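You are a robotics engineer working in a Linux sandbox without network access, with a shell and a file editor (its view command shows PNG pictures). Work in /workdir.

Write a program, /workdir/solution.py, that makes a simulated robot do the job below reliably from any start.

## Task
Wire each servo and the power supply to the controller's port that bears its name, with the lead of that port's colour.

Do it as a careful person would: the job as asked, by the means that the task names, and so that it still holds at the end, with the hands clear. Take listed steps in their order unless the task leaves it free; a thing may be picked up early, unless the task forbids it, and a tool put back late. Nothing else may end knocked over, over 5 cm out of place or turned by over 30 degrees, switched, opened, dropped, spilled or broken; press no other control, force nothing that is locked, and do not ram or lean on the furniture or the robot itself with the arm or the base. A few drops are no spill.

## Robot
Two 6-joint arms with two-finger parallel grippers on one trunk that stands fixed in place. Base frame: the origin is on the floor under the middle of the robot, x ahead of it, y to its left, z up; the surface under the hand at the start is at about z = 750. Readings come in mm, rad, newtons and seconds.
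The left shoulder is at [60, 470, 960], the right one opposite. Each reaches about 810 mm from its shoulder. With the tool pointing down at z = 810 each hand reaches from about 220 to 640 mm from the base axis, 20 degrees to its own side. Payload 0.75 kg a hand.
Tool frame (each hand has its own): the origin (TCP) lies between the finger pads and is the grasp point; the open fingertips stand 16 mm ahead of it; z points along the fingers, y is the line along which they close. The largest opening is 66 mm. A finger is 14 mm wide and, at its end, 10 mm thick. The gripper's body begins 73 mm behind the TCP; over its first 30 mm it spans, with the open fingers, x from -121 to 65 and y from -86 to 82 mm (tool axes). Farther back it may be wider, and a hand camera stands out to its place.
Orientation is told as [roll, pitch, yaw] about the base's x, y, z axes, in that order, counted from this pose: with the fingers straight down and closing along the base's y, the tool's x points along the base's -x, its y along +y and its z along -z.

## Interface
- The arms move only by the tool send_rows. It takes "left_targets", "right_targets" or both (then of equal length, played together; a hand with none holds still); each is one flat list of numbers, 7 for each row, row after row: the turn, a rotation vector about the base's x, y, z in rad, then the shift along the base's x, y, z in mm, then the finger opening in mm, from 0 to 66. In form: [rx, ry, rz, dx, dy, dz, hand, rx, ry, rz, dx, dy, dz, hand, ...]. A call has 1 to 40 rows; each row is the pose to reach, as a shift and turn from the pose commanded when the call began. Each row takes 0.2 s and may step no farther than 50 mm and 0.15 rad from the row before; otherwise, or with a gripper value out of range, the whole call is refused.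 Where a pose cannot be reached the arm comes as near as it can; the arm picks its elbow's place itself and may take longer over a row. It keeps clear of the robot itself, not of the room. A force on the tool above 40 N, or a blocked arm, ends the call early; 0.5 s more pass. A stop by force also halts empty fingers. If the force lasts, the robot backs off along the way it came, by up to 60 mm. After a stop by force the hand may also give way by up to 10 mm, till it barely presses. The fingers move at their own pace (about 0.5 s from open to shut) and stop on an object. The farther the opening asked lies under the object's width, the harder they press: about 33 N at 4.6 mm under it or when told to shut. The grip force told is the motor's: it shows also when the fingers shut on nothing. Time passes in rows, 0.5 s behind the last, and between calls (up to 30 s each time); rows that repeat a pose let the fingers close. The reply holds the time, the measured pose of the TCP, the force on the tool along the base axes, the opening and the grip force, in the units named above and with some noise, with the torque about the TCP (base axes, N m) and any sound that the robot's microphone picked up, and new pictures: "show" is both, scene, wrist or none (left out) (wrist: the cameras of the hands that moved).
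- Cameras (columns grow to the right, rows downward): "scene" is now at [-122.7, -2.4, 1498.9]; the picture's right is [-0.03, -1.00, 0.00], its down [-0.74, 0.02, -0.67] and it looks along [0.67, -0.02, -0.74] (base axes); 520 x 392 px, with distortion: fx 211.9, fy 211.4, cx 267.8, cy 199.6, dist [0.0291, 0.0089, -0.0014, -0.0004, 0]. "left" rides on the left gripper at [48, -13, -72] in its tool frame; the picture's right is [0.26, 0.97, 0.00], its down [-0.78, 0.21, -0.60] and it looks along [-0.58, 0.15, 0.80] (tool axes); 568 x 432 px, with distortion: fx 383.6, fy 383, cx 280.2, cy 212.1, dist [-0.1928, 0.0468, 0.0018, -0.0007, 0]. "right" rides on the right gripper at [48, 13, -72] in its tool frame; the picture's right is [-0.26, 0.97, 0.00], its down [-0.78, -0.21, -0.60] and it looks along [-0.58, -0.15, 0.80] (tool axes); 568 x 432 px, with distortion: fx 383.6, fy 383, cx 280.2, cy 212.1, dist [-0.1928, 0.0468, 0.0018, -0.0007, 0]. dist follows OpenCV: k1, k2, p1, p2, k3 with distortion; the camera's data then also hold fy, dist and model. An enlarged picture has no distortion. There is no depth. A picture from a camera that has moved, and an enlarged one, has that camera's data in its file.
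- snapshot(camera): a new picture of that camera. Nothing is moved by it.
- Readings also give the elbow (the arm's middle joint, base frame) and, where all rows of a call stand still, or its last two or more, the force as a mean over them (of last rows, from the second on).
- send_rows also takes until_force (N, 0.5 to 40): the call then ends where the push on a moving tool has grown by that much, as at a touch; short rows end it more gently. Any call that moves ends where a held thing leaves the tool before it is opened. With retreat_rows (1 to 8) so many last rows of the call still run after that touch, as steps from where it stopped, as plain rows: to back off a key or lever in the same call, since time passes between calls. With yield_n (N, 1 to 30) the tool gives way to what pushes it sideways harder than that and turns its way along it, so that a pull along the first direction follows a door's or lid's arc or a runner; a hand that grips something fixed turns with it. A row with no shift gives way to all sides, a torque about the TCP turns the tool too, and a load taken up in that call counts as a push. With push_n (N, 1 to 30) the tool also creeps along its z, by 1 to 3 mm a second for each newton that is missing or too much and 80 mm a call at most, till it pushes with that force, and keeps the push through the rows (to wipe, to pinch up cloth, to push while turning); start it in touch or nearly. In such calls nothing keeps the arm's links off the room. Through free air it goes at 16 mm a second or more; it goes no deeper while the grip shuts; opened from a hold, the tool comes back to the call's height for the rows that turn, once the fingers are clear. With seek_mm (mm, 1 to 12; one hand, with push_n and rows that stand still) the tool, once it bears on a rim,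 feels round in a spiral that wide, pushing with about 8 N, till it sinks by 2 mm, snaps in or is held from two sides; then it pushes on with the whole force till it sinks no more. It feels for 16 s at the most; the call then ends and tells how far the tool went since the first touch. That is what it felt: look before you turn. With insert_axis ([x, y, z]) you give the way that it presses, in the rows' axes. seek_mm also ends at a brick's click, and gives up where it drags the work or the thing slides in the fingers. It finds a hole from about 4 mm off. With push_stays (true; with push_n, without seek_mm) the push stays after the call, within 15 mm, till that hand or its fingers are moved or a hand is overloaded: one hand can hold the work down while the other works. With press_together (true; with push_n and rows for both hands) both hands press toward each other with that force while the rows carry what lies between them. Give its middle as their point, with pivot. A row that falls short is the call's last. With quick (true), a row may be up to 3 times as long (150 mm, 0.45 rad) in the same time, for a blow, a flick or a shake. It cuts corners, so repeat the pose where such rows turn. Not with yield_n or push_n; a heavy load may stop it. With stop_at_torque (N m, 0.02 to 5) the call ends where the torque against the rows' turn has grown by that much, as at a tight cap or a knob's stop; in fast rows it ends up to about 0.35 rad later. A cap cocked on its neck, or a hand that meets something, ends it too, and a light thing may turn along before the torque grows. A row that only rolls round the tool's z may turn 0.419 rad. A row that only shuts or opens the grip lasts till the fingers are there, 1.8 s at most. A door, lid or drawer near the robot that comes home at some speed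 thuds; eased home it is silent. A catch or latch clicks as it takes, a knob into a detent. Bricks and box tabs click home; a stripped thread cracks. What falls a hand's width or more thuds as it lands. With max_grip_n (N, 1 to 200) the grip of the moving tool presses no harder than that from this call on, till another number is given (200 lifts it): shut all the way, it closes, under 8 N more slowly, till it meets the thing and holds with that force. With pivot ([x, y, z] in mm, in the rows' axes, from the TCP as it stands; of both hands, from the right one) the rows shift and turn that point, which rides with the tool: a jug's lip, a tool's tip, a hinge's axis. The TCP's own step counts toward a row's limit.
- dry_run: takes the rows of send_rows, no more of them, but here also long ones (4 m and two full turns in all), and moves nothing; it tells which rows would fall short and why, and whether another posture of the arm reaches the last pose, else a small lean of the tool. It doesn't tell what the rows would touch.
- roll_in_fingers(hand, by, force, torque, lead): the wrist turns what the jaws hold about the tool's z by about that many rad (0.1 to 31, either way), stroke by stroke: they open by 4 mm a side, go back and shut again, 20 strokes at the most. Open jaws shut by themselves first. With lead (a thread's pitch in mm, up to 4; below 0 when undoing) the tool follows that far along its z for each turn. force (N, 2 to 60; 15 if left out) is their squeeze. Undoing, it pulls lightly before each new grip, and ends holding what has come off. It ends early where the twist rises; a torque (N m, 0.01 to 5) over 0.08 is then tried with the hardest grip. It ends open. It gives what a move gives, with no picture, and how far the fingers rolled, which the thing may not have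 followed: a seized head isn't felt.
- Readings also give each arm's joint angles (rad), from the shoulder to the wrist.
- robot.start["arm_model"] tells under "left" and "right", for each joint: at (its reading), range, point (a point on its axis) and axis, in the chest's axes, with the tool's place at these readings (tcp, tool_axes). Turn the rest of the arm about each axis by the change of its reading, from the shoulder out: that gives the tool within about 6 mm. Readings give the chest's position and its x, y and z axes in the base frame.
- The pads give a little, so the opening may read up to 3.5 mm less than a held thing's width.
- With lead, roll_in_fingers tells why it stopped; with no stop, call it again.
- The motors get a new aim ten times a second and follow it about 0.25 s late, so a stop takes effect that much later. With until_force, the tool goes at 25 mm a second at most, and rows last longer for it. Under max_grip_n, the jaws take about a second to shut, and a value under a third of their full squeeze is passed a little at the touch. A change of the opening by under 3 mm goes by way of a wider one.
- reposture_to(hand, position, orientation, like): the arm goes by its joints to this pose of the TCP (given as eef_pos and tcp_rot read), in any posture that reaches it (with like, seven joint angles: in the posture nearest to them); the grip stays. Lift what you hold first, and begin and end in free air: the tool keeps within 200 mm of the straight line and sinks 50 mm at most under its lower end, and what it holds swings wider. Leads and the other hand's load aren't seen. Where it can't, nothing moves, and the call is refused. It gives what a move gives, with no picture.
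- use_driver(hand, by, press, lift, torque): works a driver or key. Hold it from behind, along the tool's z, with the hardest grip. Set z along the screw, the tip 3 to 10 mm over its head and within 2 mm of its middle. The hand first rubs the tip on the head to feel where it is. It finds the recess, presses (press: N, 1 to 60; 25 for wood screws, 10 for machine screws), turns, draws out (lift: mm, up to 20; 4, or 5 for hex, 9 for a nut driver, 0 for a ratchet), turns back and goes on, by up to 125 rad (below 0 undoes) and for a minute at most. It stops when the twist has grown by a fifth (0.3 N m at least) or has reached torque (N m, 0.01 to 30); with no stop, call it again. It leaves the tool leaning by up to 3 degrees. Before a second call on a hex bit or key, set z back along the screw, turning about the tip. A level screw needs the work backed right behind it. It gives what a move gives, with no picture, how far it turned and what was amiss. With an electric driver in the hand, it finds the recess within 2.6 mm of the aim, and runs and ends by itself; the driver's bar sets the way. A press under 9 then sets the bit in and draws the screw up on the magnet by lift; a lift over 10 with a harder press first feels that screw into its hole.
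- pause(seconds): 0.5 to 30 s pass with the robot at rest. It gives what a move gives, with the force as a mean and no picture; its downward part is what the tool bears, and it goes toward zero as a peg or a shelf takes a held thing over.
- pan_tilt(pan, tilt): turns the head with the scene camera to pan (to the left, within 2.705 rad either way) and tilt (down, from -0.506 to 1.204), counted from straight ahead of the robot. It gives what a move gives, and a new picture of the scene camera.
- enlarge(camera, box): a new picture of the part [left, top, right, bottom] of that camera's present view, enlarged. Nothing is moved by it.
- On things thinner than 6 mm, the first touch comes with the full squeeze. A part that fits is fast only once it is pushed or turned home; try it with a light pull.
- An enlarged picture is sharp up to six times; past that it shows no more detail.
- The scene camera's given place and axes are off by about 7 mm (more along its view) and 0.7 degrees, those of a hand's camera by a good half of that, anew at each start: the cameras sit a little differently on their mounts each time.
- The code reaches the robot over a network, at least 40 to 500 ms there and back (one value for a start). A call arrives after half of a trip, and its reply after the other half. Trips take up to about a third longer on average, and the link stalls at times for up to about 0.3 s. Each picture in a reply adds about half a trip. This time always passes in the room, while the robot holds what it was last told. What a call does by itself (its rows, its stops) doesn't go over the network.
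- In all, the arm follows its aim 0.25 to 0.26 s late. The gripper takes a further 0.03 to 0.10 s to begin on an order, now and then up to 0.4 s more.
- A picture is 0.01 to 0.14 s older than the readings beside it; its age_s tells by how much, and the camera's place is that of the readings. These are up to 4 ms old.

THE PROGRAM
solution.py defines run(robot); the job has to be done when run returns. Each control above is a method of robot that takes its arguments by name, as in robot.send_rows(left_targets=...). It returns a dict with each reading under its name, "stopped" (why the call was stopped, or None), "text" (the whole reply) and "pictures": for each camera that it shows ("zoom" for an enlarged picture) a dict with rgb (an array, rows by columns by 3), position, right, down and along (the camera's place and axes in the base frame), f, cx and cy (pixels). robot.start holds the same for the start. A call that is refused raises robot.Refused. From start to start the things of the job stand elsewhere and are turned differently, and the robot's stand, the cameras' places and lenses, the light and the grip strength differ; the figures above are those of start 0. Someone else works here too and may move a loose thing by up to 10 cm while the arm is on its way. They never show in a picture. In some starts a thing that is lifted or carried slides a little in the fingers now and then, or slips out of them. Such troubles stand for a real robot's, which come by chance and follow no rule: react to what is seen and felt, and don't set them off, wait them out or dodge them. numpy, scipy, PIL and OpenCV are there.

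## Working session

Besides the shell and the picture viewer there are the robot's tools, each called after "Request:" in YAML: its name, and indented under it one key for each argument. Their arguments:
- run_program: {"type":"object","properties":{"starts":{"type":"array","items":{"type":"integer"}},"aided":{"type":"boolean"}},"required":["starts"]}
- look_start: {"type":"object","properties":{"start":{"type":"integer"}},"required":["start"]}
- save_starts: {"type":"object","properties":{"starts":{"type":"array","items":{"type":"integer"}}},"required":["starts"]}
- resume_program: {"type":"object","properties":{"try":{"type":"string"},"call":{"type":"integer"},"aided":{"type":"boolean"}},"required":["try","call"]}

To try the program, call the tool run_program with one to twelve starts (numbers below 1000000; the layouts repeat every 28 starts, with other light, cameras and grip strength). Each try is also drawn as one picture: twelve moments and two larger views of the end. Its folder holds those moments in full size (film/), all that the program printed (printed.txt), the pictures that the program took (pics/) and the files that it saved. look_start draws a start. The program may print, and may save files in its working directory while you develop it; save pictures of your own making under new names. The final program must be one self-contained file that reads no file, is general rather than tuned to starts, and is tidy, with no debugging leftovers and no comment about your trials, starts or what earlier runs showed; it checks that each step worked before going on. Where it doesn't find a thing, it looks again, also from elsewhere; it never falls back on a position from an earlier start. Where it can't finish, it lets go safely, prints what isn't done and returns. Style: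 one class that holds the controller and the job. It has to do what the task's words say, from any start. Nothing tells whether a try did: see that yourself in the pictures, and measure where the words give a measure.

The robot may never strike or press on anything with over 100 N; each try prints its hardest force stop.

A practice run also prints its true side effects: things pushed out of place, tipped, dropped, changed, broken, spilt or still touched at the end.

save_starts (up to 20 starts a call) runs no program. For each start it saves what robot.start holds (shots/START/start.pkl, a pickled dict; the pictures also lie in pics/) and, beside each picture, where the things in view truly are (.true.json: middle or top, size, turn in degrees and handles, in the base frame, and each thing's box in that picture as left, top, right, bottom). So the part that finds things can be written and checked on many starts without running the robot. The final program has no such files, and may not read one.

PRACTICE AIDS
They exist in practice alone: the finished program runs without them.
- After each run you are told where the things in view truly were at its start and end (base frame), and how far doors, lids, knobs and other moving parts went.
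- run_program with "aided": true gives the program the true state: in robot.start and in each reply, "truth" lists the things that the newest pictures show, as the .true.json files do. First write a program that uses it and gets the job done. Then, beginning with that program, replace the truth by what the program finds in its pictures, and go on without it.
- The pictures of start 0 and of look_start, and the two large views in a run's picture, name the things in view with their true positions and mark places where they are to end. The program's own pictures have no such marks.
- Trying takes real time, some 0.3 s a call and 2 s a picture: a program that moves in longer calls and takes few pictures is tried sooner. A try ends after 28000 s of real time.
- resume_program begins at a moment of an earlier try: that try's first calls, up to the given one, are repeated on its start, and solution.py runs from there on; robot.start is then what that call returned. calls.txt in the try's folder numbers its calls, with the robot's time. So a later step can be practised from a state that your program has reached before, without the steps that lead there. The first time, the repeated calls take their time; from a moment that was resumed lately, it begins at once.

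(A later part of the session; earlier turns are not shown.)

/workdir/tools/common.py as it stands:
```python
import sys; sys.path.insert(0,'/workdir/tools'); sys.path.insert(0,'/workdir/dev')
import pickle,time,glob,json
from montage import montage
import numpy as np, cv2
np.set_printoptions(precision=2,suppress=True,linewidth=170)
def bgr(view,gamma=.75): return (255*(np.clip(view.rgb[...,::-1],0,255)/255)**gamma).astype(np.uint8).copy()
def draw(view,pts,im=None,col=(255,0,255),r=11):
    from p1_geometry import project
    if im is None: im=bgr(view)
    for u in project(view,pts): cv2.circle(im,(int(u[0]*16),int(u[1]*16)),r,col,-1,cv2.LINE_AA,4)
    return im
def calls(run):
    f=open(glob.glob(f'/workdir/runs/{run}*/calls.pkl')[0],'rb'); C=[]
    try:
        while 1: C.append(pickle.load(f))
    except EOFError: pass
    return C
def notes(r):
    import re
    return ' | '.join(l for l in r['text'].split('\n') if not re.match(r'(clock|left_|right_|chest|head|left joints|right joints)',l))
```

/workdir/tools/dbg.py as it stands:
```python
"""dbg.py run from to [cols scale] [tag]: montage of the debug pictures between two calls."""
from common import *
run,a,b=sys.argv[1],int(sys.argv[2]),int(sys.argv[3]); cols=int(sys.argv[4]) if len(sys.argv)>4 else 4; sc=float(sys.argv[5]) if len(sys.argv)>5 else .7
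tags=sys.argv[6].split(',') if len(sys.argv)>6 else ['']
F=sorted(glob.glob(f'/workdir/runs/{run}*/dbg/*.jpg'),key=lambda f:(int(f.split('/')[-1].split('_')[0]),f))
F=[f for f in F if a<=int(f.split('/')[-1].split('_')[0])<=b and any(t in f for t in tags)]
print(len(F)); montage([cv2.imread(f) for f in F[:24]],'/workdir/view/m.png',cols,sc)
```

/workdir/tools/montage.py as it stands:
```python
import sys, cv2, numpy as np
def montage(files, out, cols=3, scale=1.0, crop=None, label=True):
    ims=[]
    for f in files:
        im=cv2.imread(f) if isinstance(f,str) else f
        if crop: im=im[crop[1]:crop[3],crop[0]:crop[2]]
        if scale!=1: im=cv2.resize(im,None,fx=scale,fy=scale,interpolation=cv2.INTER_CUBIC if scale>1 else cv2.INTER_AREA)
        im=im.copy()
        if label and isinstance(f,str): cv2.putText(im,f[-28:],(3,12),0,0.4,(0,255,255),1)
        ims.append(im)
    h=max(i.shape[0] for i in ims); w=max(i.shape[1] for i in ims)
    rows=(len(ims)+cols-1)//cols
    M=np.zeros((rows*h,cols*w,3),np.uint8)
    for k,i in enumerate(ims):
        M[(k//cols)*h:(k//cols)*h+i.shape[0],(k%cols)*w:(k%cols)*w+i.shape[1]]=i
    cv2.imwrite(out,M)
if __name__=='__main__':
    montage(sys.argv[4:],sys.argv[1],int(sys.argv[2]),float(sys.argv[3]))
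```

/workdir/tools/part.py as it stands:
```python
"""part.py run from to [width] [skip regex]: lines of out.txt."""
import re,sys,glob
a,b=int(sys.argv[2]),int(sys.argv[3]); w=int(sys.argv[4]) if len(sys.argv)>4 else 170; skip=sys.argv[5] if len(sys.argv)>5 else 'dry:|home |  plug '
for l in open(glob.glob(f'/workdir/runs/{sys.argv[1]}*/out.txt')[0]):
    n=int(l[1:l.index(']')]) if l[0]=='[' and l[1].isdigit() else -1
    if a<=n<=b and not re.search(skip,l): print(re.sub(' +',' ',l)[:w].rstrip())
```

Request:
run_program:
  starts: [7000,7001,7005,7008,7010,7012,7014,7015,7019,7021,7023,7025]

```text
start 7000: the program ran to its end; ended at 1357 s after 697 calls; force stops 0; side effects: none; picture: runs/021_start7000/film.png
truly, at the start (base frame, mm): green lead middle [318.0, -58.0, 753.0]; green plug middle [324.0, 177.0, 756.0], turned -1.0 degrees; green plug middle [314.0, -292.0, 756.0], turned 179.0 degrees; red lead middle [379.0, -30.0, 753.0]; red plug middle [370.0, 204.0, 756.0], turned 2.0 degrees; red plug middle [387.0, -265.0, 756.0], turned -178.0 degrees; yellow lead middle [265.0, 65.0, 754.0]; yellow plug middle [289.0, 278.0, 756.0], turned -41.0 degrees; yellow plug middle [288.0, -161.0, 756.0], turned 168.0 degrees; blue lead middle [287.0, 61.0, 753.0]; blue plug middle [334.0, 290.0, 756.0], turned -14.0 degrees; blue plug middle [244.0, -169.0, 756.0], turned 170.0 degrees; fat round brush middle [620.0, -15.0, 754.0], turned -1.0 degrees; small canvas panel middle [633.0, -238.0, 755.0], turned -92.0 degrees; small canvas panel middle [635.0, -235.0, 752.0], turned -88.0 degrees; liner brush middle [615.0, 50.0, 753.0], turned 3.0 degrees
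truly, at the end (base frame, mm): green lead middle [300.0, -48.0, 770.0]; green plug middle [408.0, 73.0, 796.0], turned -90.0 degrees; green plug middle [408.0, -165.0, 796.0], turned -90.0 degrees; red lead middle [305.0, 147.0, 772.0]; red plug middle [409.0, 285.0, 796.0], turned -90.0 degrees; red plug middle [409.0, 31.0, 796.0], turned -90.0 degrees; yellow lead middle [303.0, -137.0, 770.0]; yellow plug middle [408.0, -11.0, 796.0], turned -90.0 degrees; yellow plug middle [408.0, -270.0, 796.0], turned -90.0 degrees; blue lead middle [298.0, 58.0, 772.0]; blue plug middle [408.0, 175.0, 796.0], turned -90.0 degrees; blue plug middle [408.0, -53.0, 796.0], turned -90.0 degrees
truly, parts that move: black turntable turns from 0 (shut) to 360 (open) degrees: -0 at the start, -0 to -0 on the way, -0 at the end
there is no place to lay the yellow plug; looking again
there is no place to lay the yellow plug
All leads are plugged in.
steps 14 failed 1 short: [0.1, -0.2, -0.1, 0.3, -0.0, -0.0, 0.1, 0.1]

start 7001: the program ran to its end; ended at 1783 s after 925 calls; force stops 2, the hardest at 46 N; side effects: none; picture: runs/021_start7001/film.png
truly, at the start (base frame, mm): green lead middle [431.0, 21.0, 754.0]; green plug middle [427.0, 251.0, 756.0], turned 14.0 degrees; green plug middle [430.0, -211.0, 756.0], turned -174.0 degrees; red lead middle [474.0, 151.0, 753.0]; red plug middle [474.0, 386.0, 756.0], turned 0.0 degrees; red plug middle [475.0, -84.0, 756.0], turned -180.0 degrees; yellow lead middle [404.0, 134.0, 753.0]; yellow plug middle [399.0, 368.0, 756.0], turned 1.0 degrees; yellow plug middle [407.0, -100.0, 756.0], turned -179.0 degrees; blue lead middle [433.0, 24.0, 753.0]; blue plug middle [351.0, 241.0, 756.0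], turned 21.0 degrees; blue plug middle [485.0, -203.0, 756.0], turned -166.0 degrees
truly, at the end (base frame, mm): green lead middle [399.0, 1.0, 771.0]; green plug middle [508.0, 123.0, 796.0], turned -90.0 degrees; green plug middle [508.0, -115.0, 796.0], turned -90.0 degrees; red lead middle [402.0, 204.0, 773.0]; red plug middle [509.0, 335.0, 796.0], turned -90.0 degrees; red plug middle [509.0, 81.0, 796.0], turned -90.0 degrees; yellow lead middle [406.0, -80.0, 770.0]; yellow plug middle [508.0, 39.0, 796.0], turned -90.0 degrees; yellow plug middle [508.0, -220.0, 796.0], turned -91.0 degrees; blue lead middle [398.0, 108.0, 772.0]; blue plug middle [508.0, 225.0, 796.0], turned -90.0 degrees; blue plug middle [508.0, -3.0, 796.0], turned -90.0 degrees
truly, parts that move: top drawer cabinet drawer slides from 0 (shut) to 455 (open) mm: 0 at the start, 0 to 0 on the way, 0 at the end; black turntable turns from 0 (shut) to 360 (open) degrees: -0 at the start, -0 to -0 on the way, -0 at the end
the hand did not get where it was sent; looking again
the hand did not get where it was sent; looking again
All leads are plugged in.
steps 22 failed 2 short: [-0.2, -0.1, -0.2, -0.3, -0.5, -0.0, -0.1, 0.1]

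start 7005: the program ran to its end; ended at 1266 s after 609 calls; force stops 0; side effects: none; picture: runs/021_start7005/film.png
truly, at the start (base frame, mm): green lead middle [416.0, -125.0, 753.0]; green plug middle [396.0, 108.0, 756.0], turned 5.0 degrees; green plug middle [436.0, -359.0, 756.0], turned -175.0 degrees; red lead middle [443.0, 18.0, 753.0]; red plug middle [441.0, 253.0, 756.0], turned 0.0 degrees; red plug middle [444.0, -217.0, 756.0], turned -180.0 degrees; yellow lead middle [343.0, 31.0, 753.0]; yellow plug middle [326.0, 265.0, 756.0], turned 4.0 degrees; yellow plug middle [360.0, -203.0, 756.0], turned -176.0 degrees; blue lead middle [299.0, -140.0, 753.0]; blue plug middle [301.0, 94.0, 756.0], turned -1.0 degrees; blue plug middle [296.0, -375.0, 756.0], turned 179.0 degrees; liner brush middle [665.0, 0.0, 753.0], turned 3.0 degrees; flat brush middle [670.0, 65.0, 754.0], turned -2.0 degrees
truly, at the end (base frame, mm): green lead middle [349.0, -99.0, 771.0]; green plug middle [458.0, 23.0, 796.0], turned -90.0 degrees; green plug middle [458.0, -215.0, 796.0], turned -90.0 degrees; red lead middle [352.0, 104.0, 773.0]; red plug middle [459.0, 235.0, 796.0], turned -90.0 degrees; red plug middle [459.0, -19.0, 796.0], turned -90.0 degrees; yellow lead middle [353.0, -192.0, 771.0]; yellow plug middle [458.0, -61.0, 796.0], turned -90.0 degrees; yellow plug middle [458.0, -320.0, 796.0], turned -90.0 degrees; blue lead middle [348.0, 7.0, 772.0]; blue plug middle [458.0, 125.0, 796.0], turned -90.0 degrees; blue plug middle [458.0, -103.0, 796.0], turned -90.0 degrees
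truly, parts that move: top drawer cabinet drawer slides from 0 (shut) to 455 (open) mm: 0 at the start, 0 to 0 on the way, 0 at the end; black turntable turns from 0 (shut) to 360 (open) degrees: -0 at the start, -0 to -0 on the way, -0 at the end
All leads are plugged in.
steps 13 failed 0 short: [-0.4, -0.3, -0.4, -0.3, -0.4, -0.4, -0.1, -0.2]

start 7008: the program ran to its end; ended at 1189 s after 633 calls; force stops 0; side effects: none; picture: runs/021_start7008/film.png
truly, at the start (base frame, mm): green lead middle [449.0, -91.0, 753.0]; green plug middle [450.0, 144.0, 756.0], turned 1.0 degrees; green plug middle [455.0, -324.0, 756.0], turned -171.0 degrees; red lead middle [470.0, -5.0, 753.0]; red plug middle [477.0, 230.0, 756.0], turned -2.0 degrees; red plug middle [466.0, -240.0, 756.0], turned 180.0 degrees; yellow lead middle [371.0, 67.0, 754.0]; yellow plug middle [371.0, 301.0, 756.0], turned 0.0 degrees; yellow plug middle [385.0, -167.0, 756.0], turned -177.0 degrees; blue lead middle [388.0, -7.0, 757.0]; blue plug middle [502.0, 189.0, 762.0], turned -51.0 degrees; blue plug middle [355.0, -233.0, 756.0], turned -173.0 degrees; small canvas panel middle [733.0, -288.0, 755.0], turned -92.0 degrees; small canvas panel middle [735.0, -285.0, 752.0], turned -88.0 degrees
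truly, at the end (base frame, mm): green lead middle [400.0, -98.0, 770.0]; green plug middle [508.0, 23.0, 796.0], turned -90.0 degrees; green plug middle [508.0, -215.0, 796.0], turned -90.0 degrees; red lead middle [402.0, 105.0, 772.0]; red plug middle [509.0, 235.0, 796.0], turned -90.0 degrees; red plug middle [509.0, -19.0, 796.0], turned -90.0 degrees; yellow lead middle [402.0, -188.0, 773.0]; yellow plug middle [508.0, -61.0, 796.0], turned -90.0 degrees; yellow plug middle [508.0, -320.0, 796.0], turned -90.0 degrees; blue lead middle [401.0, 17.0, 773.0]; blue plug middle [508.0, 125.0, 796.0], turned -90.0 degrees; blue plug middle [508.0, -103.0, 796.0], turned -90.0 degrees
truly, parts that move: top drawer cabinet drawer slides from 0 (shut) to 455 (open) mm: 0 at the start, 0 to 0 on the way, 0 at the end; black turntable turns from 0 (shut) to 360 (open) degrees: -0 at the start, -0 to -0 on the way, -0 at the end
the blue plug sits badly in the fingers; looking again
the hand did not get where it was sent; looking again
the hand did not get where it was sent
All leads are plugged in.
steps 14 failed 2 short: [-0.0, -0.3, -0.1, -0.1, -0.0, 0.1, -0.0, 0.0]

start 7010: the program ran to its end; ended at 1248 s after 704 calls; force stops 0; side effects: none; picture: runs/021_start7010/film.png
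truly, at the start (base frame, mm): green lead middle [441.0, -33.0, 754.0]; green plug middle [435.0, 185.0, 756.0], turned 25.0 degrees; green plug middle [418.0, -255.0, 756.0], turned -166.0 degrees; red lead middle [475.0, 29.0, 753.0]; red plug middle [480.0, 264.0, 756.0], turned -1.0 degrees; red plug middle [469.0, -206.0, 756.0], turned 179.0 degrees; yellow lead middle [434.0, -48.0, 754.0]; yellow plug middle [400.0, 184.0, 756.0], turned 7.0 degrees; yellow plug middle [463.0, -280.0, 756.0], turned -175.0 degrees; blue lead middle [341.0, 9.0, 753.0]; blue plug middle [341.0, 244.0, 756.0], turned 0.0 degrees; blue plug middle [340.0, -225.0, 756.0], turned 180.0 degrees
truly, at the end (base frame, mm): green lead middle [399.0, -49.0, 771.0]; green plug middle [508.0, 73.0, 796.0], turned -90.0 degrees; green plug middle [508.0, -165.0, 796.0], turned -90.0 degrees; red lead middle [402.0, 154.0, 772.0]; red plug middle [509.0, 285.0, 796.0], turned -90.0 degrees; red plug middle [509.0, 31.0, 796.0], turned -90.0 degrees; yellow lead middle [403.0, -136.0, 770.0]; yellow plug middle [508.0, -11.0, 796.0], turned -90.0 degrees; yellow plug middle [508.0, -270.0, 796.0], turned -90.0 degrees; blue lead middle [398.0, 57.0, 772.0]; blue plug middle [508.0, 175.0, 797.0], turned -90.0 degrees; blue plug middle [508.0, -53.0, 796.0], turned -90.0 degrees
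truly, parts that move: top drawer cabinet drawer slides from 0 (shut) to 455 (open) mm: 0 at the start, 0 to 0 on the way, 0 at the end; black turntable turns from 0 (shut) to 360 (open) degrees: -0 at the start, -0 to -0 on the way, -0 at the end
a plug slipped out of the fingers; looking again
the hand did not get where it was sent; looking again
the hand did not get where it was sent
the fingers did not shut squarely on the yellow plug; looking again
the hand did not get where it was sent; looking again
the hand did not get where it was sent
All leads are plugged in.
steps 15 failed 4 short: [-0.0, -0.1, -0.2, -0.1, -0.2, -0.2, -0.1, -0.0]

start 7012: the program ran to its end; ended at 1539 s after 767 calls; force stops 0; side effects: none; picture: runs/021_start7012/film.png
truly, at the start (base frame, mm): green lead middle [443.0, -170.0, 753.0]; green plug middle [447.0, 65.0, 756.0], turned 1.0 degrees; green plug middle [438.0, -404.0, 756.0], turned 179.0 degrees; red lead middle [482.0, 9.0, 753.0]; red plug middle [477.0, 244.0, 756.0], turned 1.0 degrees; red plug middle [487.0, -226.0, 756.0], turned -179.0 degrees; yellow lead middle [438.0, -61.0, 754.0]; yellow plug middle [422.0, 171.0, 756.0], turned -7.0 degrees; yellow plug middle [472.0, -291.0, 756.0], turned -180.0 degrees; blue lead middle [356.0, -125.0, 753.0]; blue plug middle [356.0, 109.0, 756.0], turned 0.0 degrees; blue plug middle [357.0, -360.0, 756.0], turned -180.0 degrees
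truly, at the end (base frame, mm): green lead middle [399.0, -149.0, 769.0]; green plug middle [508.0, -27.0, 795.0], turned -89.0 degrees; green plug middle [508.0, -265.0, 796.0], turned -90.0 degrees; red lead middle [402.0, 55.0, 772.0]; red plug middle [509.0, 185.0, 797.0], turned -90.0 degrees; red plug middle [509.0, -69.0, 796.0], turned -90.0 degrees; yellow lead middle [402.0, -243.0, 773.0]; yellow plug middle [508.0, -111.0, 796.0], turned -90.0 degrees; yellow plug middle [508.0, -370.0, 796.0], turned -90.0 degrees; blue lead middle [398.0, -41.0, 772.0]; blue plug middle [508.0, 75.0, 796.0], turned -90.0 degrees; blue plug middle [508.0, -153.0, 796.0], turned -90.0 degrees
truly, parts that move: top drawer cabinet drawer slides from 0 (shut) to 455 (open) mm: 0 at the start, 0 to 0 on the way, 0 at the end; black turntable turns from 0 (shut) to 360 (open) degrees: -0 at the start, -0 to -0 on the way, -0 at the end
the hand did not get where it was sent; looking again
All leads are plugged in.
steps 17 failed 1 short: [-0.1, -0.2, -0.2, 0.9, -0.3, -0.3, 0.1, -0.4]

start 7014: the program ran to its end; ended at 1383 s after 808 calls; force stops 0; side effects: none; picture: runs/021_start7014/film.png
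truly, at the start (base frame, mm): green lead middle [361.0, 9.0, 753.0]; green plug middle [344.0, 242.0, 756.0], turned 5.0 degrees; green plug middle [368.0, -226.0, 756.0], turned -179.0 degrees; red lead middle [369.0, 170.0, 754.0]; red plug middle [362.0, 402.0, 756.0], turned 11.0 degrees; red plug middle [331.0, -61.0, 757.0], turned 164.0 degrees; yellow lead middle [341.0, 86.0, 753.0]; yellow plug middle [341.0, 319.0, 756.0], turned -8.0 degrees; yellow plug middle [357.0, -148.0, 756.0], turned -178.0 degrees; blue lead middle [297.0, 161.0, 753.0]; blue plug middle [321.0, 394.0, 756.0], turned -6.0 degrees; blue plug middle [273.0, -72.0, 756.0], turned 174.0 degrees
truly, at the end (base frame, mm): green lead middle [307.0, 32.0, 770.0]; green plug middle [408.0, 172.0, 796.0], turned -89.0 degrees; green plug middle [408.0, -64.0, 796.0], turned -93.0 degrees; red lead middle [302.0, 254.0, 772.0]; red plug middle [409.0, 385.0, 796.0], turned -90.0 degrees; red plug middle [409.0, 131.0, 796.0], turned -90.0 degrees; yellow lead middle [303.0, -42.0, 772.0]; yellow plug middle [408.0, 89.0, 796.0], turned -90.0 degrees; yellow plug middle [408.0, -170.0, 796.0], turned -90.0 degrees; blue lead middle [298.0, 157.0, 772.0]; blue plug middle [408.0, 275.0, 796.0], turned -90.0 degrees; blue plug middle [408.0, 47.0, 796.0], turned -90.0 degrees
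truly, parts that move: black turntable turns from 0 (shut) to 360 (open) degrees: -0 at the start, -0 to -0 on the way, -0 at the end
All leads are plugged in.
steps 18 failed 0 short: [-0.2, -0.1, -0.1, -0.1, -0.1, -0.2, -0.1, 0.1]

start 7015: the program ran to its end; ended at 1467 s after 905 calls; force stops 0; side effects: none; picture: runs/021_start7015/film.png
truly, at the start (base frame, mm): green lead middle [438.0, -57.0, 754.0]; green plug middle [423.0, 175.0, 756.0], turned 6.0 degrees; green plug middle [473.0, -286.0, 756.0], turned -164.0 degrees; red lead middle [445.0, 61.0, 754.0]; red plug middle [444.0, 295.0, 756.0], turned 5.0 degrees; red plug middle [420.0, -172.0, 757.0], turned 168.0 degrees; yellow lead middle [391.0, 124.0, 753.0]; yellow plug middle [391.0, 359.0, 756.0], turned 0.0 degrees; yellow plug middle [391.0, -110.0, 756.0], turned 180.0 degrees; blue lead middle [363.0, -61.0, 753.0]; blue plug middle [377.0, 173.0, 756.0], turned -4.0 degrees; blue plug middle [348.0, -295.0, 756.0], turned 176.0 degrees
truly, at the end (base frame, mm): green lead middle [399.0, -42.0, 771.0]; green plug middle [508.0, 73.0, 796.0], turned -91.0 degrees; green plug middle [508.0, -165.0, 796.0], turned -90.0 degrees; red lead middle [408.0, 173.0, 774.0]; red plug middle [509.0, 285.0, 796.0], turned 90.0 degrees; red plug middle [509.0, 31.0, 796.0], turned 90.0 degrees; yellow lead middle [403.0, -139.0, 771.0]; yellow plug middle [508.0, -11.0, 796.0], turned -90.0 degrees; yellow plug middle [508.0, -270.0, 796.0], turned -90.0 degrees; blue lead middle [398.0, 57.0, 772.0]; blue plug middle [508.0, 175.0, 796.0], turned -90.0 degrees; blue plug middle [508.0, -53.0, 796.0], turned -90.0 degrees
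truly, parts that move: top drawer cabinet drawer slides from 0 (shut) to 455 (open) mm: 0 at the start, 0 to 0 on the way, 0 at the end; black turntable turns from 0 (shut) to 360 (open) degrees: -0 at the start, -0 to -0 on the way, -0 at the end
the hand did not get where it was sent; looking again
row 1 steps farther than a row can; nothing moved; looking again
there is no place to lay the red plug
row 1 steps farther than a row can; nothing moved; looking again
there is no place to lay the red plug
row 1 steps farther than a row can; nothing moved; looking again
there is no place to lay the red plug
row 1 steps farther than a row can; nothing moved; looking again
there is no place to lay the red plug
the hand did not get where it was sent; looking again
the hand did not get where it was sent
All leads are plugged in.
steps 20 failed 6 short: [0.0, -0.0, -0.3, -0.1, -0.2, -0.1, 0.0, -0.1]

start 7019: the program ran to its end; ended at 1504 s after 695 calls; force stops 0; side effects: rig yellow lead a on the floor; rig yellow lead b on the floor; picture: runs/021_start7019/film.png
truly, at the start (base frame, mm): green lead middle [370.0, -16.0, 753.0]; green plug middle [387.0, 216.0, 756.0], turned 0.0 degrees; green plug middle [353.0, -248.0, 756.0], turned 178.0 degrees; red lead middle [411.0, 87.0, 753.0]; red plug middle [393.0, 321.0, 756.0], turned 4.0 degrees; red plug middle [429.0, -147.0, 756.0], turned -176.0 degrees; yellow lead middle [342.0, 69.0, 754.0]; yellow plug middle [319.0, 301.0, 756.0], turned 11.0 degrees; yellow plug middle [371.0, -162.0, 757.0], turned -164.0 degrees; blue lead middle [365.0, -46.0, 754.0]; blue plug middle [284.0, 173.0, 756.0], turned 26.0 degrees; blue plug middle [413.0, -274.0, 756.0], turned -177.0 degrees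; fat round brush middle [670.0, -15.0, 754.0], turned -1.0 degrees; small canvas panel middle [683.0, -238.0, 755.0], turned -92.0 degrees; small canvas panel middle [685.0, -235.0, 752.0], turned -88.0 degrees
truly, at the end (base frame, mm): green lead middle [349.0, -47.0, 769.0]; green plug middle [458.0, 73.0, 795.0], turned -90.0 degrees; green plug middle [458.0, -165.0, 796.0], turned -90.0 degrees; red lead middle [352.0, 155.0, 772.0]; red plug middle [459.0, 285.0, 796.0], turned -90.0 degrees; red plug middle [459.0, 31.0, 796.0], turned -90.0 degrees; yellow lead middle [228.0, -636.0, 7.0]; yellow plug middle [231.0, -862.0, 9.0], turned 20.0 degrees; blue lead middle [348.0, 58.0, 771.0]; blue plug middle [458.0, 175.0, 796.0], turned -90.0 degrees; blue plug middle [458.0, -53.0, 796.0], turned -90.0 degrees
truly, parts that move: top drawer cabinet drawer slides from 0 (shut) to 455 (open) mm: 0 at the start, 0 to 0 on the way, 0 at the end; black turntable turns from 0 (shut) to 360 (open) degrees: -0 at the start, -0 to -0 on the way, -0 at the end
the fingers did not shut on the yellow cable alone; looking again
the fingers did not shut on the yellow cable alone; looking again
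the yellow plug is not where it was; looking again
the fingers did not shut squarely on the yellow plug; looking again
the hand did not get where it was sent; looking again
Not done: the yellow lead at its port, the yellow lead at its device
steps 16 failed 5 short: [-0.0, None, -0.1, 0.8, None, -0.1, 0.0, 0.0]

start 7021: the program ran to its end; ended at 1341 s after 765 calls; force stops 0; side effects: none; picture: runs/021_start7021/film.png
truly, at the start (base frame, mm): green lead middle [423.0, -116.0, 753.0]; green plug middle [448.0, 117.0, 756.0], turned -6.0 degrees; green plug middle [398.0, -350.0, 756.0], turned 174.0 degrees; red lead middle [492.0, -35.0, 754.0]; red plug middle [495.0, 199.0, 756.0], turned 3.0 degrees; red plug middle [482.0, -268.0, 756.0], turned 179.0 degrees; yellow lead middle [479.0, 51.0, 754.0]; yellow plug middle [473.0, 283.0, 756.0], turned 1.0 degrees; yellow plug middle [543.0, -165.0, 765.0], turned -144.0 degrees; blue lead middle [383.0, -9.0, 753.0]; blue plug middle [380.0, 224.0, 756.0], turned 3.0 degrees; blue plug middle [338.0, -236.0, 756.0], turned 156.0 degrees
truly, at the end (base frame, mm): green lead middle [399.0, -97.0, 771.0]; green plug middle [508.0, 23.0, 795.0], turned -90.0 degrees; green plug middle [508.0, -215.0, 796.0], turned -91.0 degrees; red lead middle [402.0, 104.0, 772.0]; red plug middle [509.0, 235.0, 796.0], turned -90.0 degrees; red plug middle [509.0, -19.0, 796.0], turned -90.0 degrees; yellow lead middle [403.0, -188.0, 771.0]; yellow plug middle [508.0, -61.0, 796.0], turned -90.0 degrees; yellow plug middle [508.0, -320.0, 796.0], turned -90.0 degrees; blue lead middle [398.0, 10.0, 771.0]; blue plug middle [508.0, 125.0, 796.0], turned -90.0 degrees; blue plug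 middle [508.0, -103.0, 796.0], turned -90.0 degrees
truly, parts that move: top drawer cabinet drawer slides from 0 (shut) to 455 (open) mm: 0 at the start, 0 to 0 on the way, 0 at the end; black turntable turns from 0 (shut) to 360 (open) degrees: -0 at the start, -0 to -0 on the way, -0 at the end
the yellow plug sits badly in the fingers; looking again
the hand did not get where it was sent; looking again
All leads are plugged in.
steps 16 failed 2 short: [-0.2, -0.1, 0.1, 0.6, -0.3, -0.1, 0.1, -0.2]

start 7023: the program ran to its end; ended at 1313 s after 660 calls; force stops 0; side effects: none; picture: runs/021_start7023/film.png
truly, at the start (base frame, mm): green lead middle [449.0, 55.0, 753.0]; green plug middle [402.0, 285.0, 757.0], turned 16.0 degrees; green plug middle [480.0, -177.0, 756.0], turned -173.0 degrees; red lead middle [475.0, 190.0, 753.0]; red plug middle [467.0, 425.0, 756.0], turned 2.0 degrees; red plug middle [483.0, -45.0, 756.0], turned -178.0 degrees; yellow lead middle [358.0, 154.0, 753.0]; yellow plug middle [375.0, 388.0, 756.0], turned -4.0 degrees; yellow plug middle [340.0, -80.0, 756.0], turned 176.0 degrees; blue lead middle [411.0, 132.0, 753.0]; blue plug middle [429.0, 366.0, 756.0], turned -7.0 degrees; blue plug middle [397.0, -102.0, 756.0], turned 177.0 degrees
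truly, at the end (base frame, mm): green lead middle [399.0, 51.0, 771.0]; green plug middle [508.0, 173.0, 796.0], turned -90.0 degrees; green plug middle [508.0, -65.0, 796.0], turned -90.0 degrees; red lead middle [402.0, 254.0, 772.0]; red plug middle [509.0, 385.0, 796.0], turned -90.0 degrees; red plug middle [509.0, 131.0, 796.0], turned -90.0 degrees; yellow lead middle [403.0, -42.0, 772.0]; yellow plug middle [508.0, 89.0, 796.0], turned -90.0 degrees; yellow plug middle [508.0, -170.0, 796.0], turned -90.0 degrees; blue lead middle [398.0, 157.0, 772.0]; blue plug middle [508.0, 275.0, 796.0], turned -90.0 degrees; blue plug middle [508.0, 47.0, 796.0], turned -90.0 degrees
truly, parts that move: top drawer cabinet drawer slides from 0 (shut) to 455 (open) mm: 0 at the start, 0 to 0 on the way, 0 at the end; black turntable turns from 0 (shut) to 360 (open) degrees: -0 at the start, -0 to -0 on the way, -0 at the end
the hand did not get where it was sent; looking again
All leads are plugged in.
steps 14 failed 1 short: [-0.2, -0.2, -0.3, -0.3, -0.4, -0.1, -0.0, -0.2]

start 7025: the program ran to its end; ended at 1112 s after 674 calls; force stops 0; side effects: none; picture: runs/021_start7025/film.png
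truly, at the start (base frame, mm): green lead middle [328.0, 3.0, 753.0]; green plug middle [378.0, 231.0, 757.0], turned -22.0 degrees; green plug middle [306.0, -230.0, 756.0], turned 175.0 degrees; red lead middle [354.0, 105.0, 753.0]; red plug middle [337.0, 339.0, 756.0], turned 1.0 degrees; red plug middle [372.0, -129.0, 756.0], turned -176.0 degrees; yellow lead middle [303.0, 196.0, 753.0]; yellow plug middle [332.0, 429.0, 756.0], turned -7.0 degrees; yellow plug middle [273.0, -36.0, 756.0], turned 173.0 degrees; blue lead middle [248.0, 20.0, 753.0]; blue plug middle [249.0, 255.0, 756.0], turned 0.0 degrees; blue plug middle [247.0, -214.0, 756.0], turned 180.0 degrees; fat round brush middle [620.0, 35.0, 754.0], turned -1.0 degrees; liner brush middle [615.0, 100.0, 753.0], turned 3.0 degrees; small canvas panel middle [633.0, -188.0, 755.0], turned -92.0 degrees; small canvas panel middle [635.0, -185.0, 752.0], turned -88.0 degrees
truly, at the end (base frame, mm): green lead middle [299.0, 1.0, 771.0]; green plug middle [409.0, 123.0, 796.0], turned -90.0 degrees; green plug middle [408.0, -115.0, 796.0], turned -90.0 degrees; red lead middle [302.0, 204.0, 772.0]; red plug middle [409.0, 335.0, 796.0], turned -90.0 degrees; red plug middle [408.0, 81.0, 796.0], turned -90.0 degrees; yellow lead middle [303.0, -93.0, 771.0]; yellow plug middle [408.0, 39.0, 796.0], turned -90.0 degrees; yellow plug middle [408.0, -220.0, 796.0], turned -90.0 degrees; blue lead middle [297.0, 109.0, 770.0]; blue plug middle [409.0, 225.0, 796.0], turned -90.0 degrees; blue plug middle [408.0, -3.0, 795.0], turned -90.0 degrees
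truly, parts that move: black turntable turns from 0 (shut) to 360 (open) degrees: -0 at the start, -0 to -0 on the way, -0 at the end
All leads are plugged in.
steps 14 failed 0 short: [1.0, -0.1, 0.1, -0.1, -0.1, 0.2, -0.0, -0.2]
```

```bash
cd /workdir/tools && cp -r ../dev ../dev_v4 && python3 sum.py 021_start7019 021_start7015 021_start7000 021_start7001 | cut -c1-230
```

```text
== 021_start7019 Not done: the yellow lead at its port, the yellow lead at its device steps 16 failed 5 short: [-0.0, None, -0.1, 0.8, None, -0.1, 0.0, 0.0]
[54] move L r-80,311>275 (0,0,0,1) 3.5 lay[-70. 905. 8.5] [ 0.5 0. 90. ]
[93] move L b-189,164>165 (0,0,-15,0) 4.3 lay[-115. 905. 8.5] [ 0. 0. 90.]
[126] move L y-154,292>-21 (11,0,0,1) 3.3 lay[-160. 905. 8.5] [ 0. 0. 90.]
[161] conn R g-146,39>-175 (13,8,30,0) 2.7 => conn R (18,8,30,0) 2.6 snap
[206] conn L g-128,233>63 (18,0,0,1,hi) 0.8 => conn L (23,8,0,6) 1.3 snap
[259] drag L y-29,136>-280 (15,0,50,'pinch') 7.5[-127.9   78.4    0. ] w=0.0 [273]!! the fingers did not shut on the yellow cable alone
[285] drag L y-46,143>-280 (15,0,25,'pinch') 9.4[-27.9 106.4   0. ] => drag L (15,0,50,'pinch') 17.2[-136.3  -62.6    0. ] w=0.3 [310]!! the fingers did not shut on the yellow cable alone
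[321] rese L g-17,63>63 (18,0,0,1) 0.0
[356] move R y-31,2>-280 (-12,16,0,1) 7.9 [368]!! the yellow plug is not where it was
[381] move R y-31,2>-280 (-12,16,0,1) 7.9 => conn R (28,0,45,0) 4.8 w=31.3 [412]!! the fingers did not shut squarely on the yellow plug
[426] move L b-103,487>-63 (33,0,0,1) 4.0 lay[ -85. -100. 8.5] [ 0. 0. -45.]
[464] conn R b-86,-98>-63 (18,0,0,1) 0.0 [465]<heard: thud, thud  stopped in row 2 (right hand): the held thing left > [465]!! the hand did not get where it was sent [466]<heard: thud>
[478] conn R b-86,-98>-63 (23,0,0,1) 1.1 [512]NOSNAP snap
[546] conn L b-140,319>165 (18,0,0,1) 0.0 snap
[595] conn L r-63,434>21 (23,0,0,1) 0.1 snap
[644] conn L r-94,409>275 (18,0,0,1) 0.5 snap
== 021_start7015 All leads are plugged in. steps 20 failed 6 short: [0.0, -0.0, -0.3, -0.1, -0.2, -0.1, 0.0, -0.1]
[56] move L b-146,163>166 (11,0,0,1) 3.2 => move L (11,0,0,-7) 3.7 lay[-160. 905. 8.5] [ 0. 0. 90.]
[91] move L g-101,166>63 (22,0,0,1) 3.2 lay[-115. 905. 8.5] [ 0. 0. 90.]
[136] move L y-135,62>-280 (33,0,-15,0) 4.8 => move L (22,0,0,1) 4.7 lay[-115. -70. 8.5] [ 0. 0. -60.]
[172] conn R y-115,-70>-280 (18,8,0,1) 0.8 snap
[222] conn R y-143,107>-21 (33,0,0,1) 1.4 => conn R (33,0,0,-3) 2.3 [236]!! the hand did not get where it was sent
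[247] conn R y-143,107>-21 (33,0,0,1) 2.4 snap
[289] move L r-33,382>276 (22,0,0,1) 6.1 lay[-70. 905. 8.5] [-0.1 0. 30. ] [311]<left hand out of reach, approached as far as the arm can: row 15 (row > [311]!! row 1 steps farther than a row can; nothing moved [324]!! in recover 
[337] drag L r-18,414>276 (0,0,0,'pinch') 6.5[-77.4  78.2   0. ] w=2.4
[370] move L r-112,442>276 (22,0,0,1) 6.1 lay[-70. 905. 8.5] [ 0.1 0. 45. ] [390]<left hand out of reach, approached as far as the arm can: row 13 (row > [390]!! row 1 steps farther than a row can; nothing moved [403]!! in recover
[414] move L r-45,418>276 (22,0,0,1) 6.1 lay[-70. 905. 8.5] [-0.3 0. 75. ] [433]<left hand out of reach, approached as far as the arm can: row 17 (row > [433]!! row 1 steps farther than a row can; nothing moved [446]!! in recover 
[457] move L r-31,404>276 (22,0,0,1) 6.1 lay[-70. 905. 8.5] [-0.1 0. 30. ] [479]<left hand out of reach, approached as far as the arm can: row 14 (row > [479]!! row 1 steps farther than a row can; nothing moved [492]!! in recover 
[503] move L g-110,113>-175 (33,0,-15,0) 5.0 lay[ -85. -115. 8.5] [ 0. 0. -45.]
[536] conn R g-83,-114>-175 (18,0,0,1) 0.0 snap
[589] conn L g-176,226>63 (18,0,0,1) 0.6 => move L (22,0,0,1) 3.7 lay[-85. 155. 8.5] [180. 0. 75.]
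[627] conn L g-87,155>63 (23,0,0,1) 0.5 => conn L (23,8,0,1) 1.1 snap
[673] move L b-165,434>-63 (33,0,0,1) 4.3 lay[ -85. -115. 8.5] [ 0. 0. -45.] [693]!! the hand did not get where it was sent lay[ -85. -115. 8.5] [ 0. 0. -45.] [698]!! in recover the hand did not get where it was sent
[709] conn R b-88,-132>-63 (28,0,15,0) 1.7 => conn R (18,0,0,1) 0.6 snap
[760] conn L b-170,267>166 (18,0,0,1) 0.0 snap
[807] conn L r-170,-1>21 (33,0,0,1,hi) 2.3 => conn L (23,0,0,1) 2.1 snap
[857] conn L r0,377>276 (13,-8,0,-3) 1.6 snap
== 021_start7000 All leads are plugged in. steps 14 failed 1 short: [0.1, -0.2, -0.1, 0.3, -0.0, -0.0, 0.1, 0.1]
[55] move L y-133,270>-21 (22,0,0,1) 3.3 lay[-160. 905. 8.5] [ 0. 0. 90.] HIDDEN yellow
[96] move L b-120,485>165 (0,0,0,6) 4.3 lay[-115. 905. 8.5] [ 0. 0. 90.] HIDDEN yellow
[130] move L r-53,195>275 (22,-8,-15,0) 4.3 lay[-70. 905. 8.5] [-0.6 0. 90. ] HIDDEN yellow
[166] conn R g-110,-250>-176 (18,0,0,1) 0.1 snap HIDDEN yellow
[213] conn L g-102,182>63 (18,0,0,1) 0.0 snap HIDDEN yellow
[258] move L y12,525>-281 (33,0,-15,0) 5.2 [286]!! there is no place to lay the yellow plug [299]!! in recover there is no place to lay the yellow plug HIDDEN yellow
[313] move L y-50,533>-281 (33,0,-15,0) 5.8 lay[ -85. -100. 8.5] [ 0. 0. -45.] HIDDEN yellow
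[352] conn R y-82,-100>-281 (18,0,0,1) 0.4 snap
[403] conn L y-140,139>-21 (23,0,0,1) 0.9 => conn L (23,0,-15,0) 0.7 [441]NOSNAP snap
[474] move L r-153,392>275 (22,8,0,1) 3.8 lay[-70. 905. 8.5] [ 0.5 0. 90. ]
[507] conn L b-90,242>-63 (33,0,-15,0) 2.0 snap
[554] conn L b-151,323>165 (18,0,0,1) 0.0 [580]nolearn snap
[599] conn L r-74,455>21 (33,0,0,1) 0.4 snap
[648] conn L r-97,400>275 (18,0,0,1) 0.6 snap
== 021_start7001 All leads are plugged in. steps 22 failed 2 short: [-0.2, -0.1, -0.2, -0.3, -0.5, -0.0, -0.1, 0.1]
[58] move L g-97,192>63 (22,0,-15,0) 3.9 lay[-115. 905. 8.5] [ 0. 0. 90.]
[101] move L b-122,480>165 (22,0,0,1,hi) 3.9 => drag L (0,0,0,'pinch') 5.2[ 47.3 -64.5   0. ] w=2.5
[143] move L b-77,415>165 (22,0,0,1) 3.1 lay[-160. 905. 8.5] [ 0. 0. 90.]
[176] move L r-43,350>275 (22,-16,0,1) 5.4 w=15.8 lay[-70. 860. 8.5] [ 3.8 0. 90. ]
[214] move L y-128,12>-280 (33,0,-15,0) 4.8 => move L (22,0,0,1) 4.8 lay[-115. -115. 8.5] [ 0. 0. -60.]
[249] move L b-153,773>165 (22,0,0,1) 3.1 lay[-160. 905. 8.5] [ 0. 0. 90.]
[283] move L g-118,786>63 (22,0,0,1) 3.3 lay[-115. 890. 8.5] [ 0. 0. 90.]
[319] move L y-126,9>-280 (33,0,-15,0) 6.8 => move L (33,0,0,1) 6.7 lay[-115. -175. 8.5] [ 0. 0. -75.]
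[355] move L b-155,726>165 (22,0,0,1) 3.1 lay[-160. 905. 8.5] [ 0. 0. 90.]
[389] conn R y-116,-174>-280 (18,0,0,1) 0.1 snap
[438] conn L y-145,110>-21 (33,0,0,1) 0.4 snap
[484] move L g-141,422>-175 (33,0,0,6) 4.7 => move L (22,0,0,1) 4.6 [496]!! the hand did not get where it was sent [497]<stopped in row 1 (left hand): the force on the tool passed its limit a>
[507] move L g-141,422>-175 (33,0,0,1) 6.7 [518]!! the hand did not get where it was sent [519]<stopped in row 1 (left hand): the force on the tool passed its limit a>
[531] drag L g-137,467>-175 (0,0,0,'pinch') 8.2[-14.3  53.1   0. ] w=2.4
[562] move L g-164,472>-175 (33,0,0,1) 7.4 lay[-115. -175. 8.5] [ 0. 0. -75.]
[595] move L b-163,697>165 (22,0,0,1) 3.2 lay[-160. 905. 8.5] [ 0. 0. 90.]
[633] drag L g-120,9>-175 (0,0,0,'pinch') 9.0[-11.1  79.2   0. ] => conn R (13,8,15,0,hi) 3.1 snap
[691] conn L g-145,213>63 (18,0,0,1) 0.0 snap
[741] conn L b-144,436>-63 (33,0,0,1) 1.2 snap
[787] conn L b-161,323>165 (18,0,0,1) 0.0 snap
[829] conn L r-68,390>21 (18,0,0,1) 0.0 snap
[879] conn L r-96,408>275 (18,0,0,1) 0.2 snap
```

```bash
cd /workdir/tools && python3 dbg.py 021_start7019 0 2000 2 0.55 survey
```

```text
17
```

View /workdir/view/m.png

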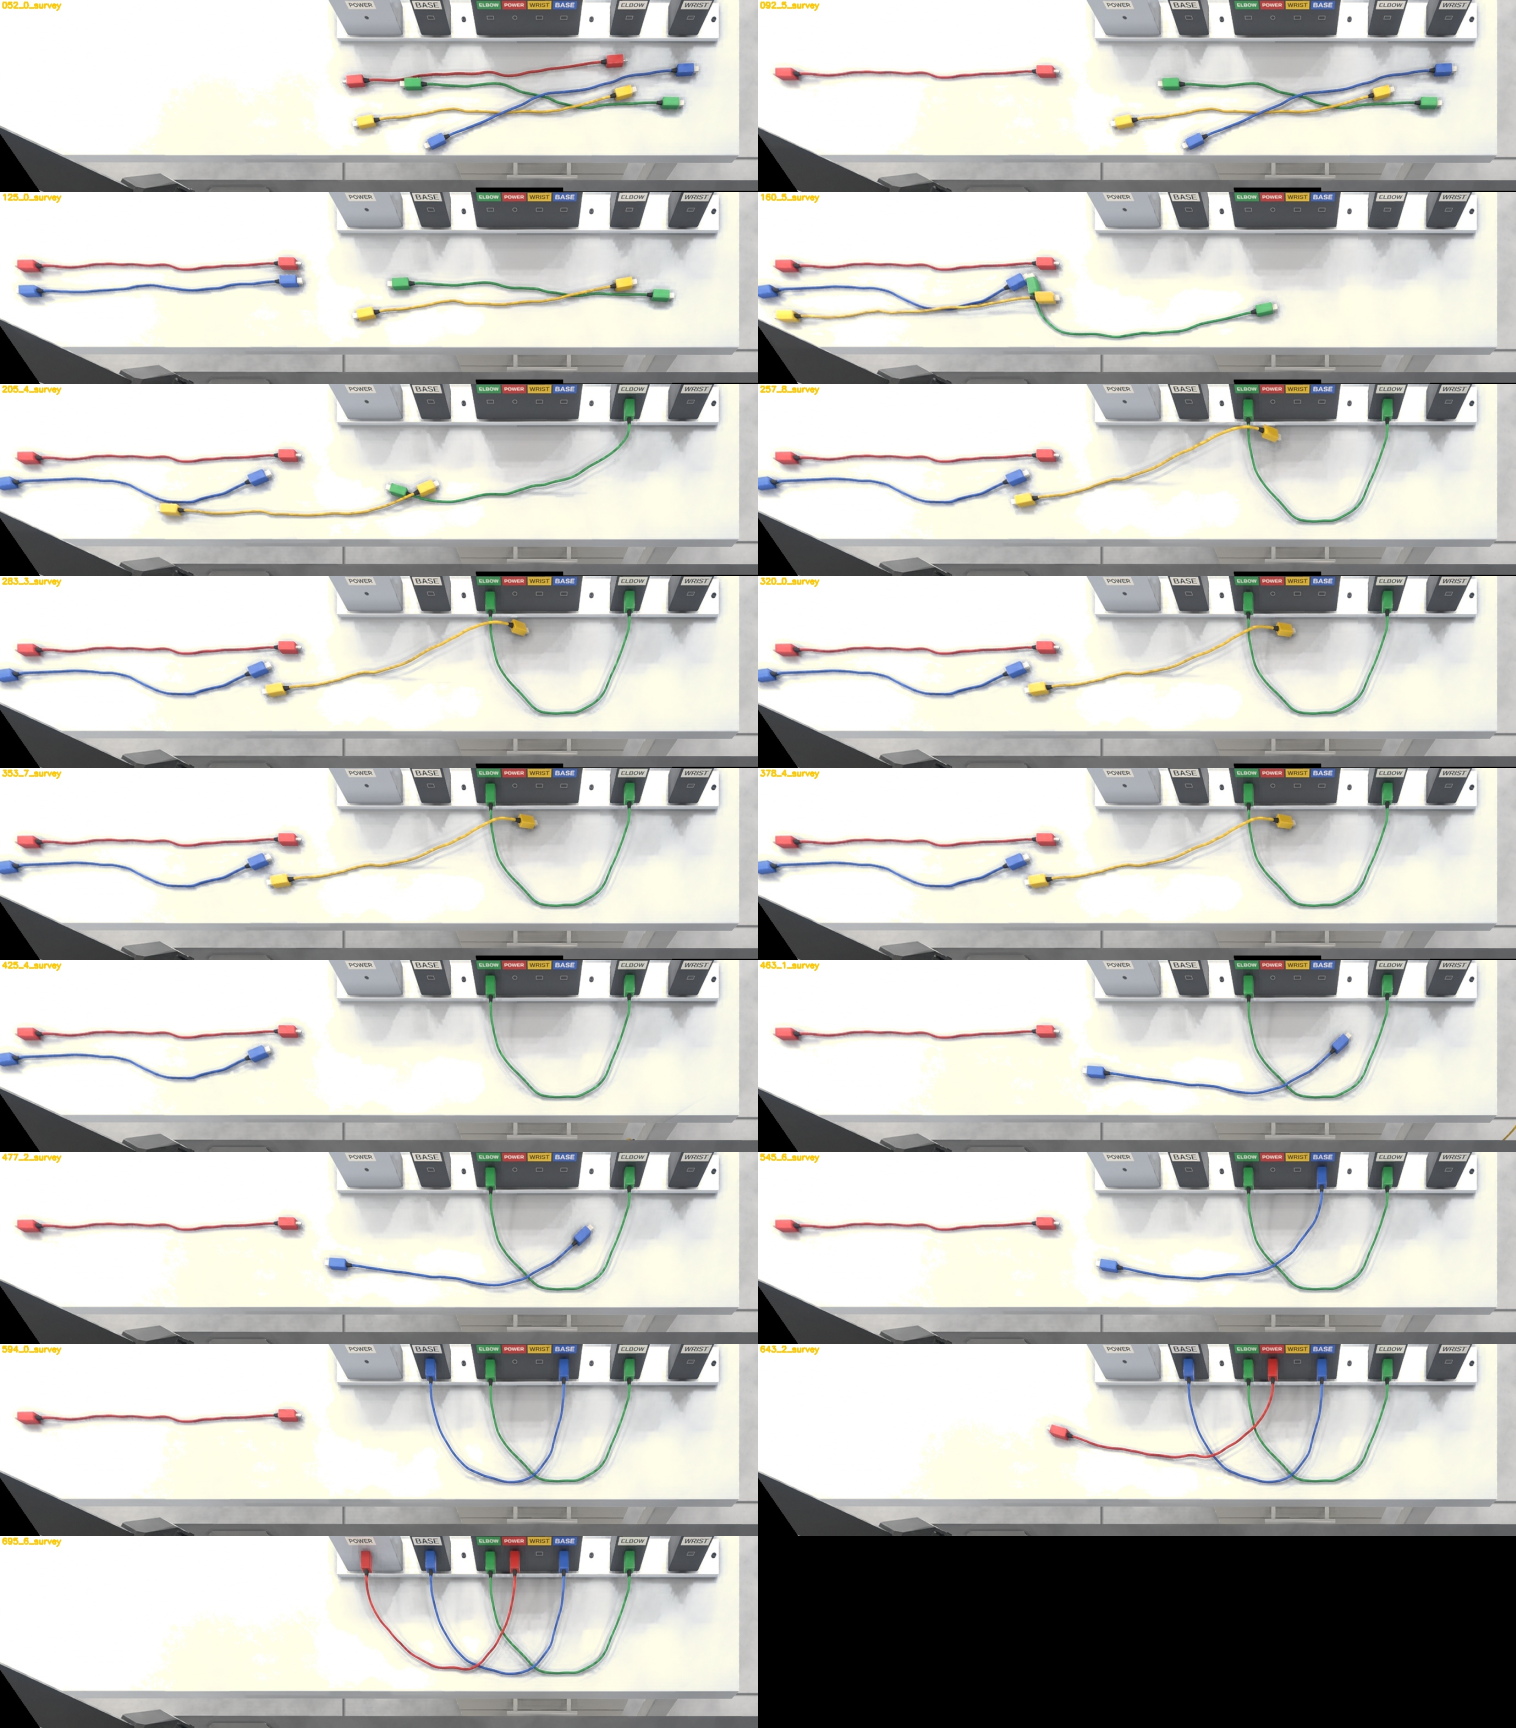

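```bash
cd /workdir/tools && python3 part.py 021_start7019 396 426 170 | head -30; python3 - <<'E'
from common import *
C=calls('021_start7019')
for i in range(410,420):
    c=C[i]
    if c[0]=='send_rows': r=c[2]; print(i,[k for k in c[1]],r['right_eef_pos'],r['right_grip_width'],r['right_grasp_force'],c[1].get('right_targets',[0])[-1])
E
python3 dbg.py 021_start7001 0 700 2 0.5 survey
```

```text
[396] go left [-55.7 20.3 145. ] n 0 miss [-1. 0.1 -0.1 1.4 -3.8 3.1] F [-4.6, 6.8, 0.3]
[398] go left [-55.7 20.3 74.2] n 1 miss [0.3 0.3 0.2 0.9 0.8 0.3] F [2.4, -1.4, 2.1]
[400] see yellow [-37.9 1. 14.9] [ -1.6 32.6 -70.2] 74 1.0
[400] option connect yellow [-37.9 1. ] right (28, 0, 45, 0, False) 4.81
[403] go right [-54.9 -19.1 145. ] n 0 miss [ 1.5 -0.2 0.2 -0.3 4.3 4.6] F [-5.2, -6.6, -0.8]
[405] go right [-54.9 -19.1 81.1] n 1 miss [-0.3 -0.1 0.1 1.6 -0.5 1.1] F [-1.2, -1.1, 1.8]
[405] DO connect right yellow [-37.9 1. 14.9] -> -280.0 (28, 0, 45, 0, False) 4.81
[408] run_up right [-45.4 -6.5 41.1] gain 0.7 miss [ 0. 0. 0.3 -0.5 0.2 0.8] F [-5.1, -6.6, 2.6]
[410] see yellow [-36.8 1.6 14.8] [ -0.1 32.8 -70.4] 73 1.0
[411] go right [-41. -1.5 27. ] n 0 miss [-0. 0.1 -0.3 -0.2 -0.4 -0.7] F [-6.1, -7.4, 1.7]
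[412] closed 31.3 before [-1.5 -0.6 13.7] [-19.2 19.5 -48.9]
[412] TROUBLE the fingers did not shut squarely on the yellow plug
[425] crossings set()
[426] option move_plug blue [-103.3 487.4] left (33, 0, 0, 1, False) 4.0
[426] STEP move_plug left blue [-103.3 487.4 6.4] -> -63.0 (33, 0, 0, 1, False) 4.0 t 926.4
411 ['right_targets'] [437.0, 4.6, 779.5] 45.7 0.0 45.62741699796952
412 ['right_targets'] [437.5, 4.7, 779.5] 31.3 30.5 0.0
413 ['right_targets'] [437.3, 4.9, 779.5] 31.8 7.8 30.0
414 ['right_targets'] [429.9, -2.6, 784.1] 31.6 7.0 30.0
415 ['right_targets'] [427.4, -7.4, 826.5] 31.6 7.5 30.0
416 ['right_targets'] [418.2, -10.1, 892.0] 31.6 7.1 30.0
417 ['right_targets'] [302.4, -453.6, 1033.0] 31.6 6.4 30.0
18
```

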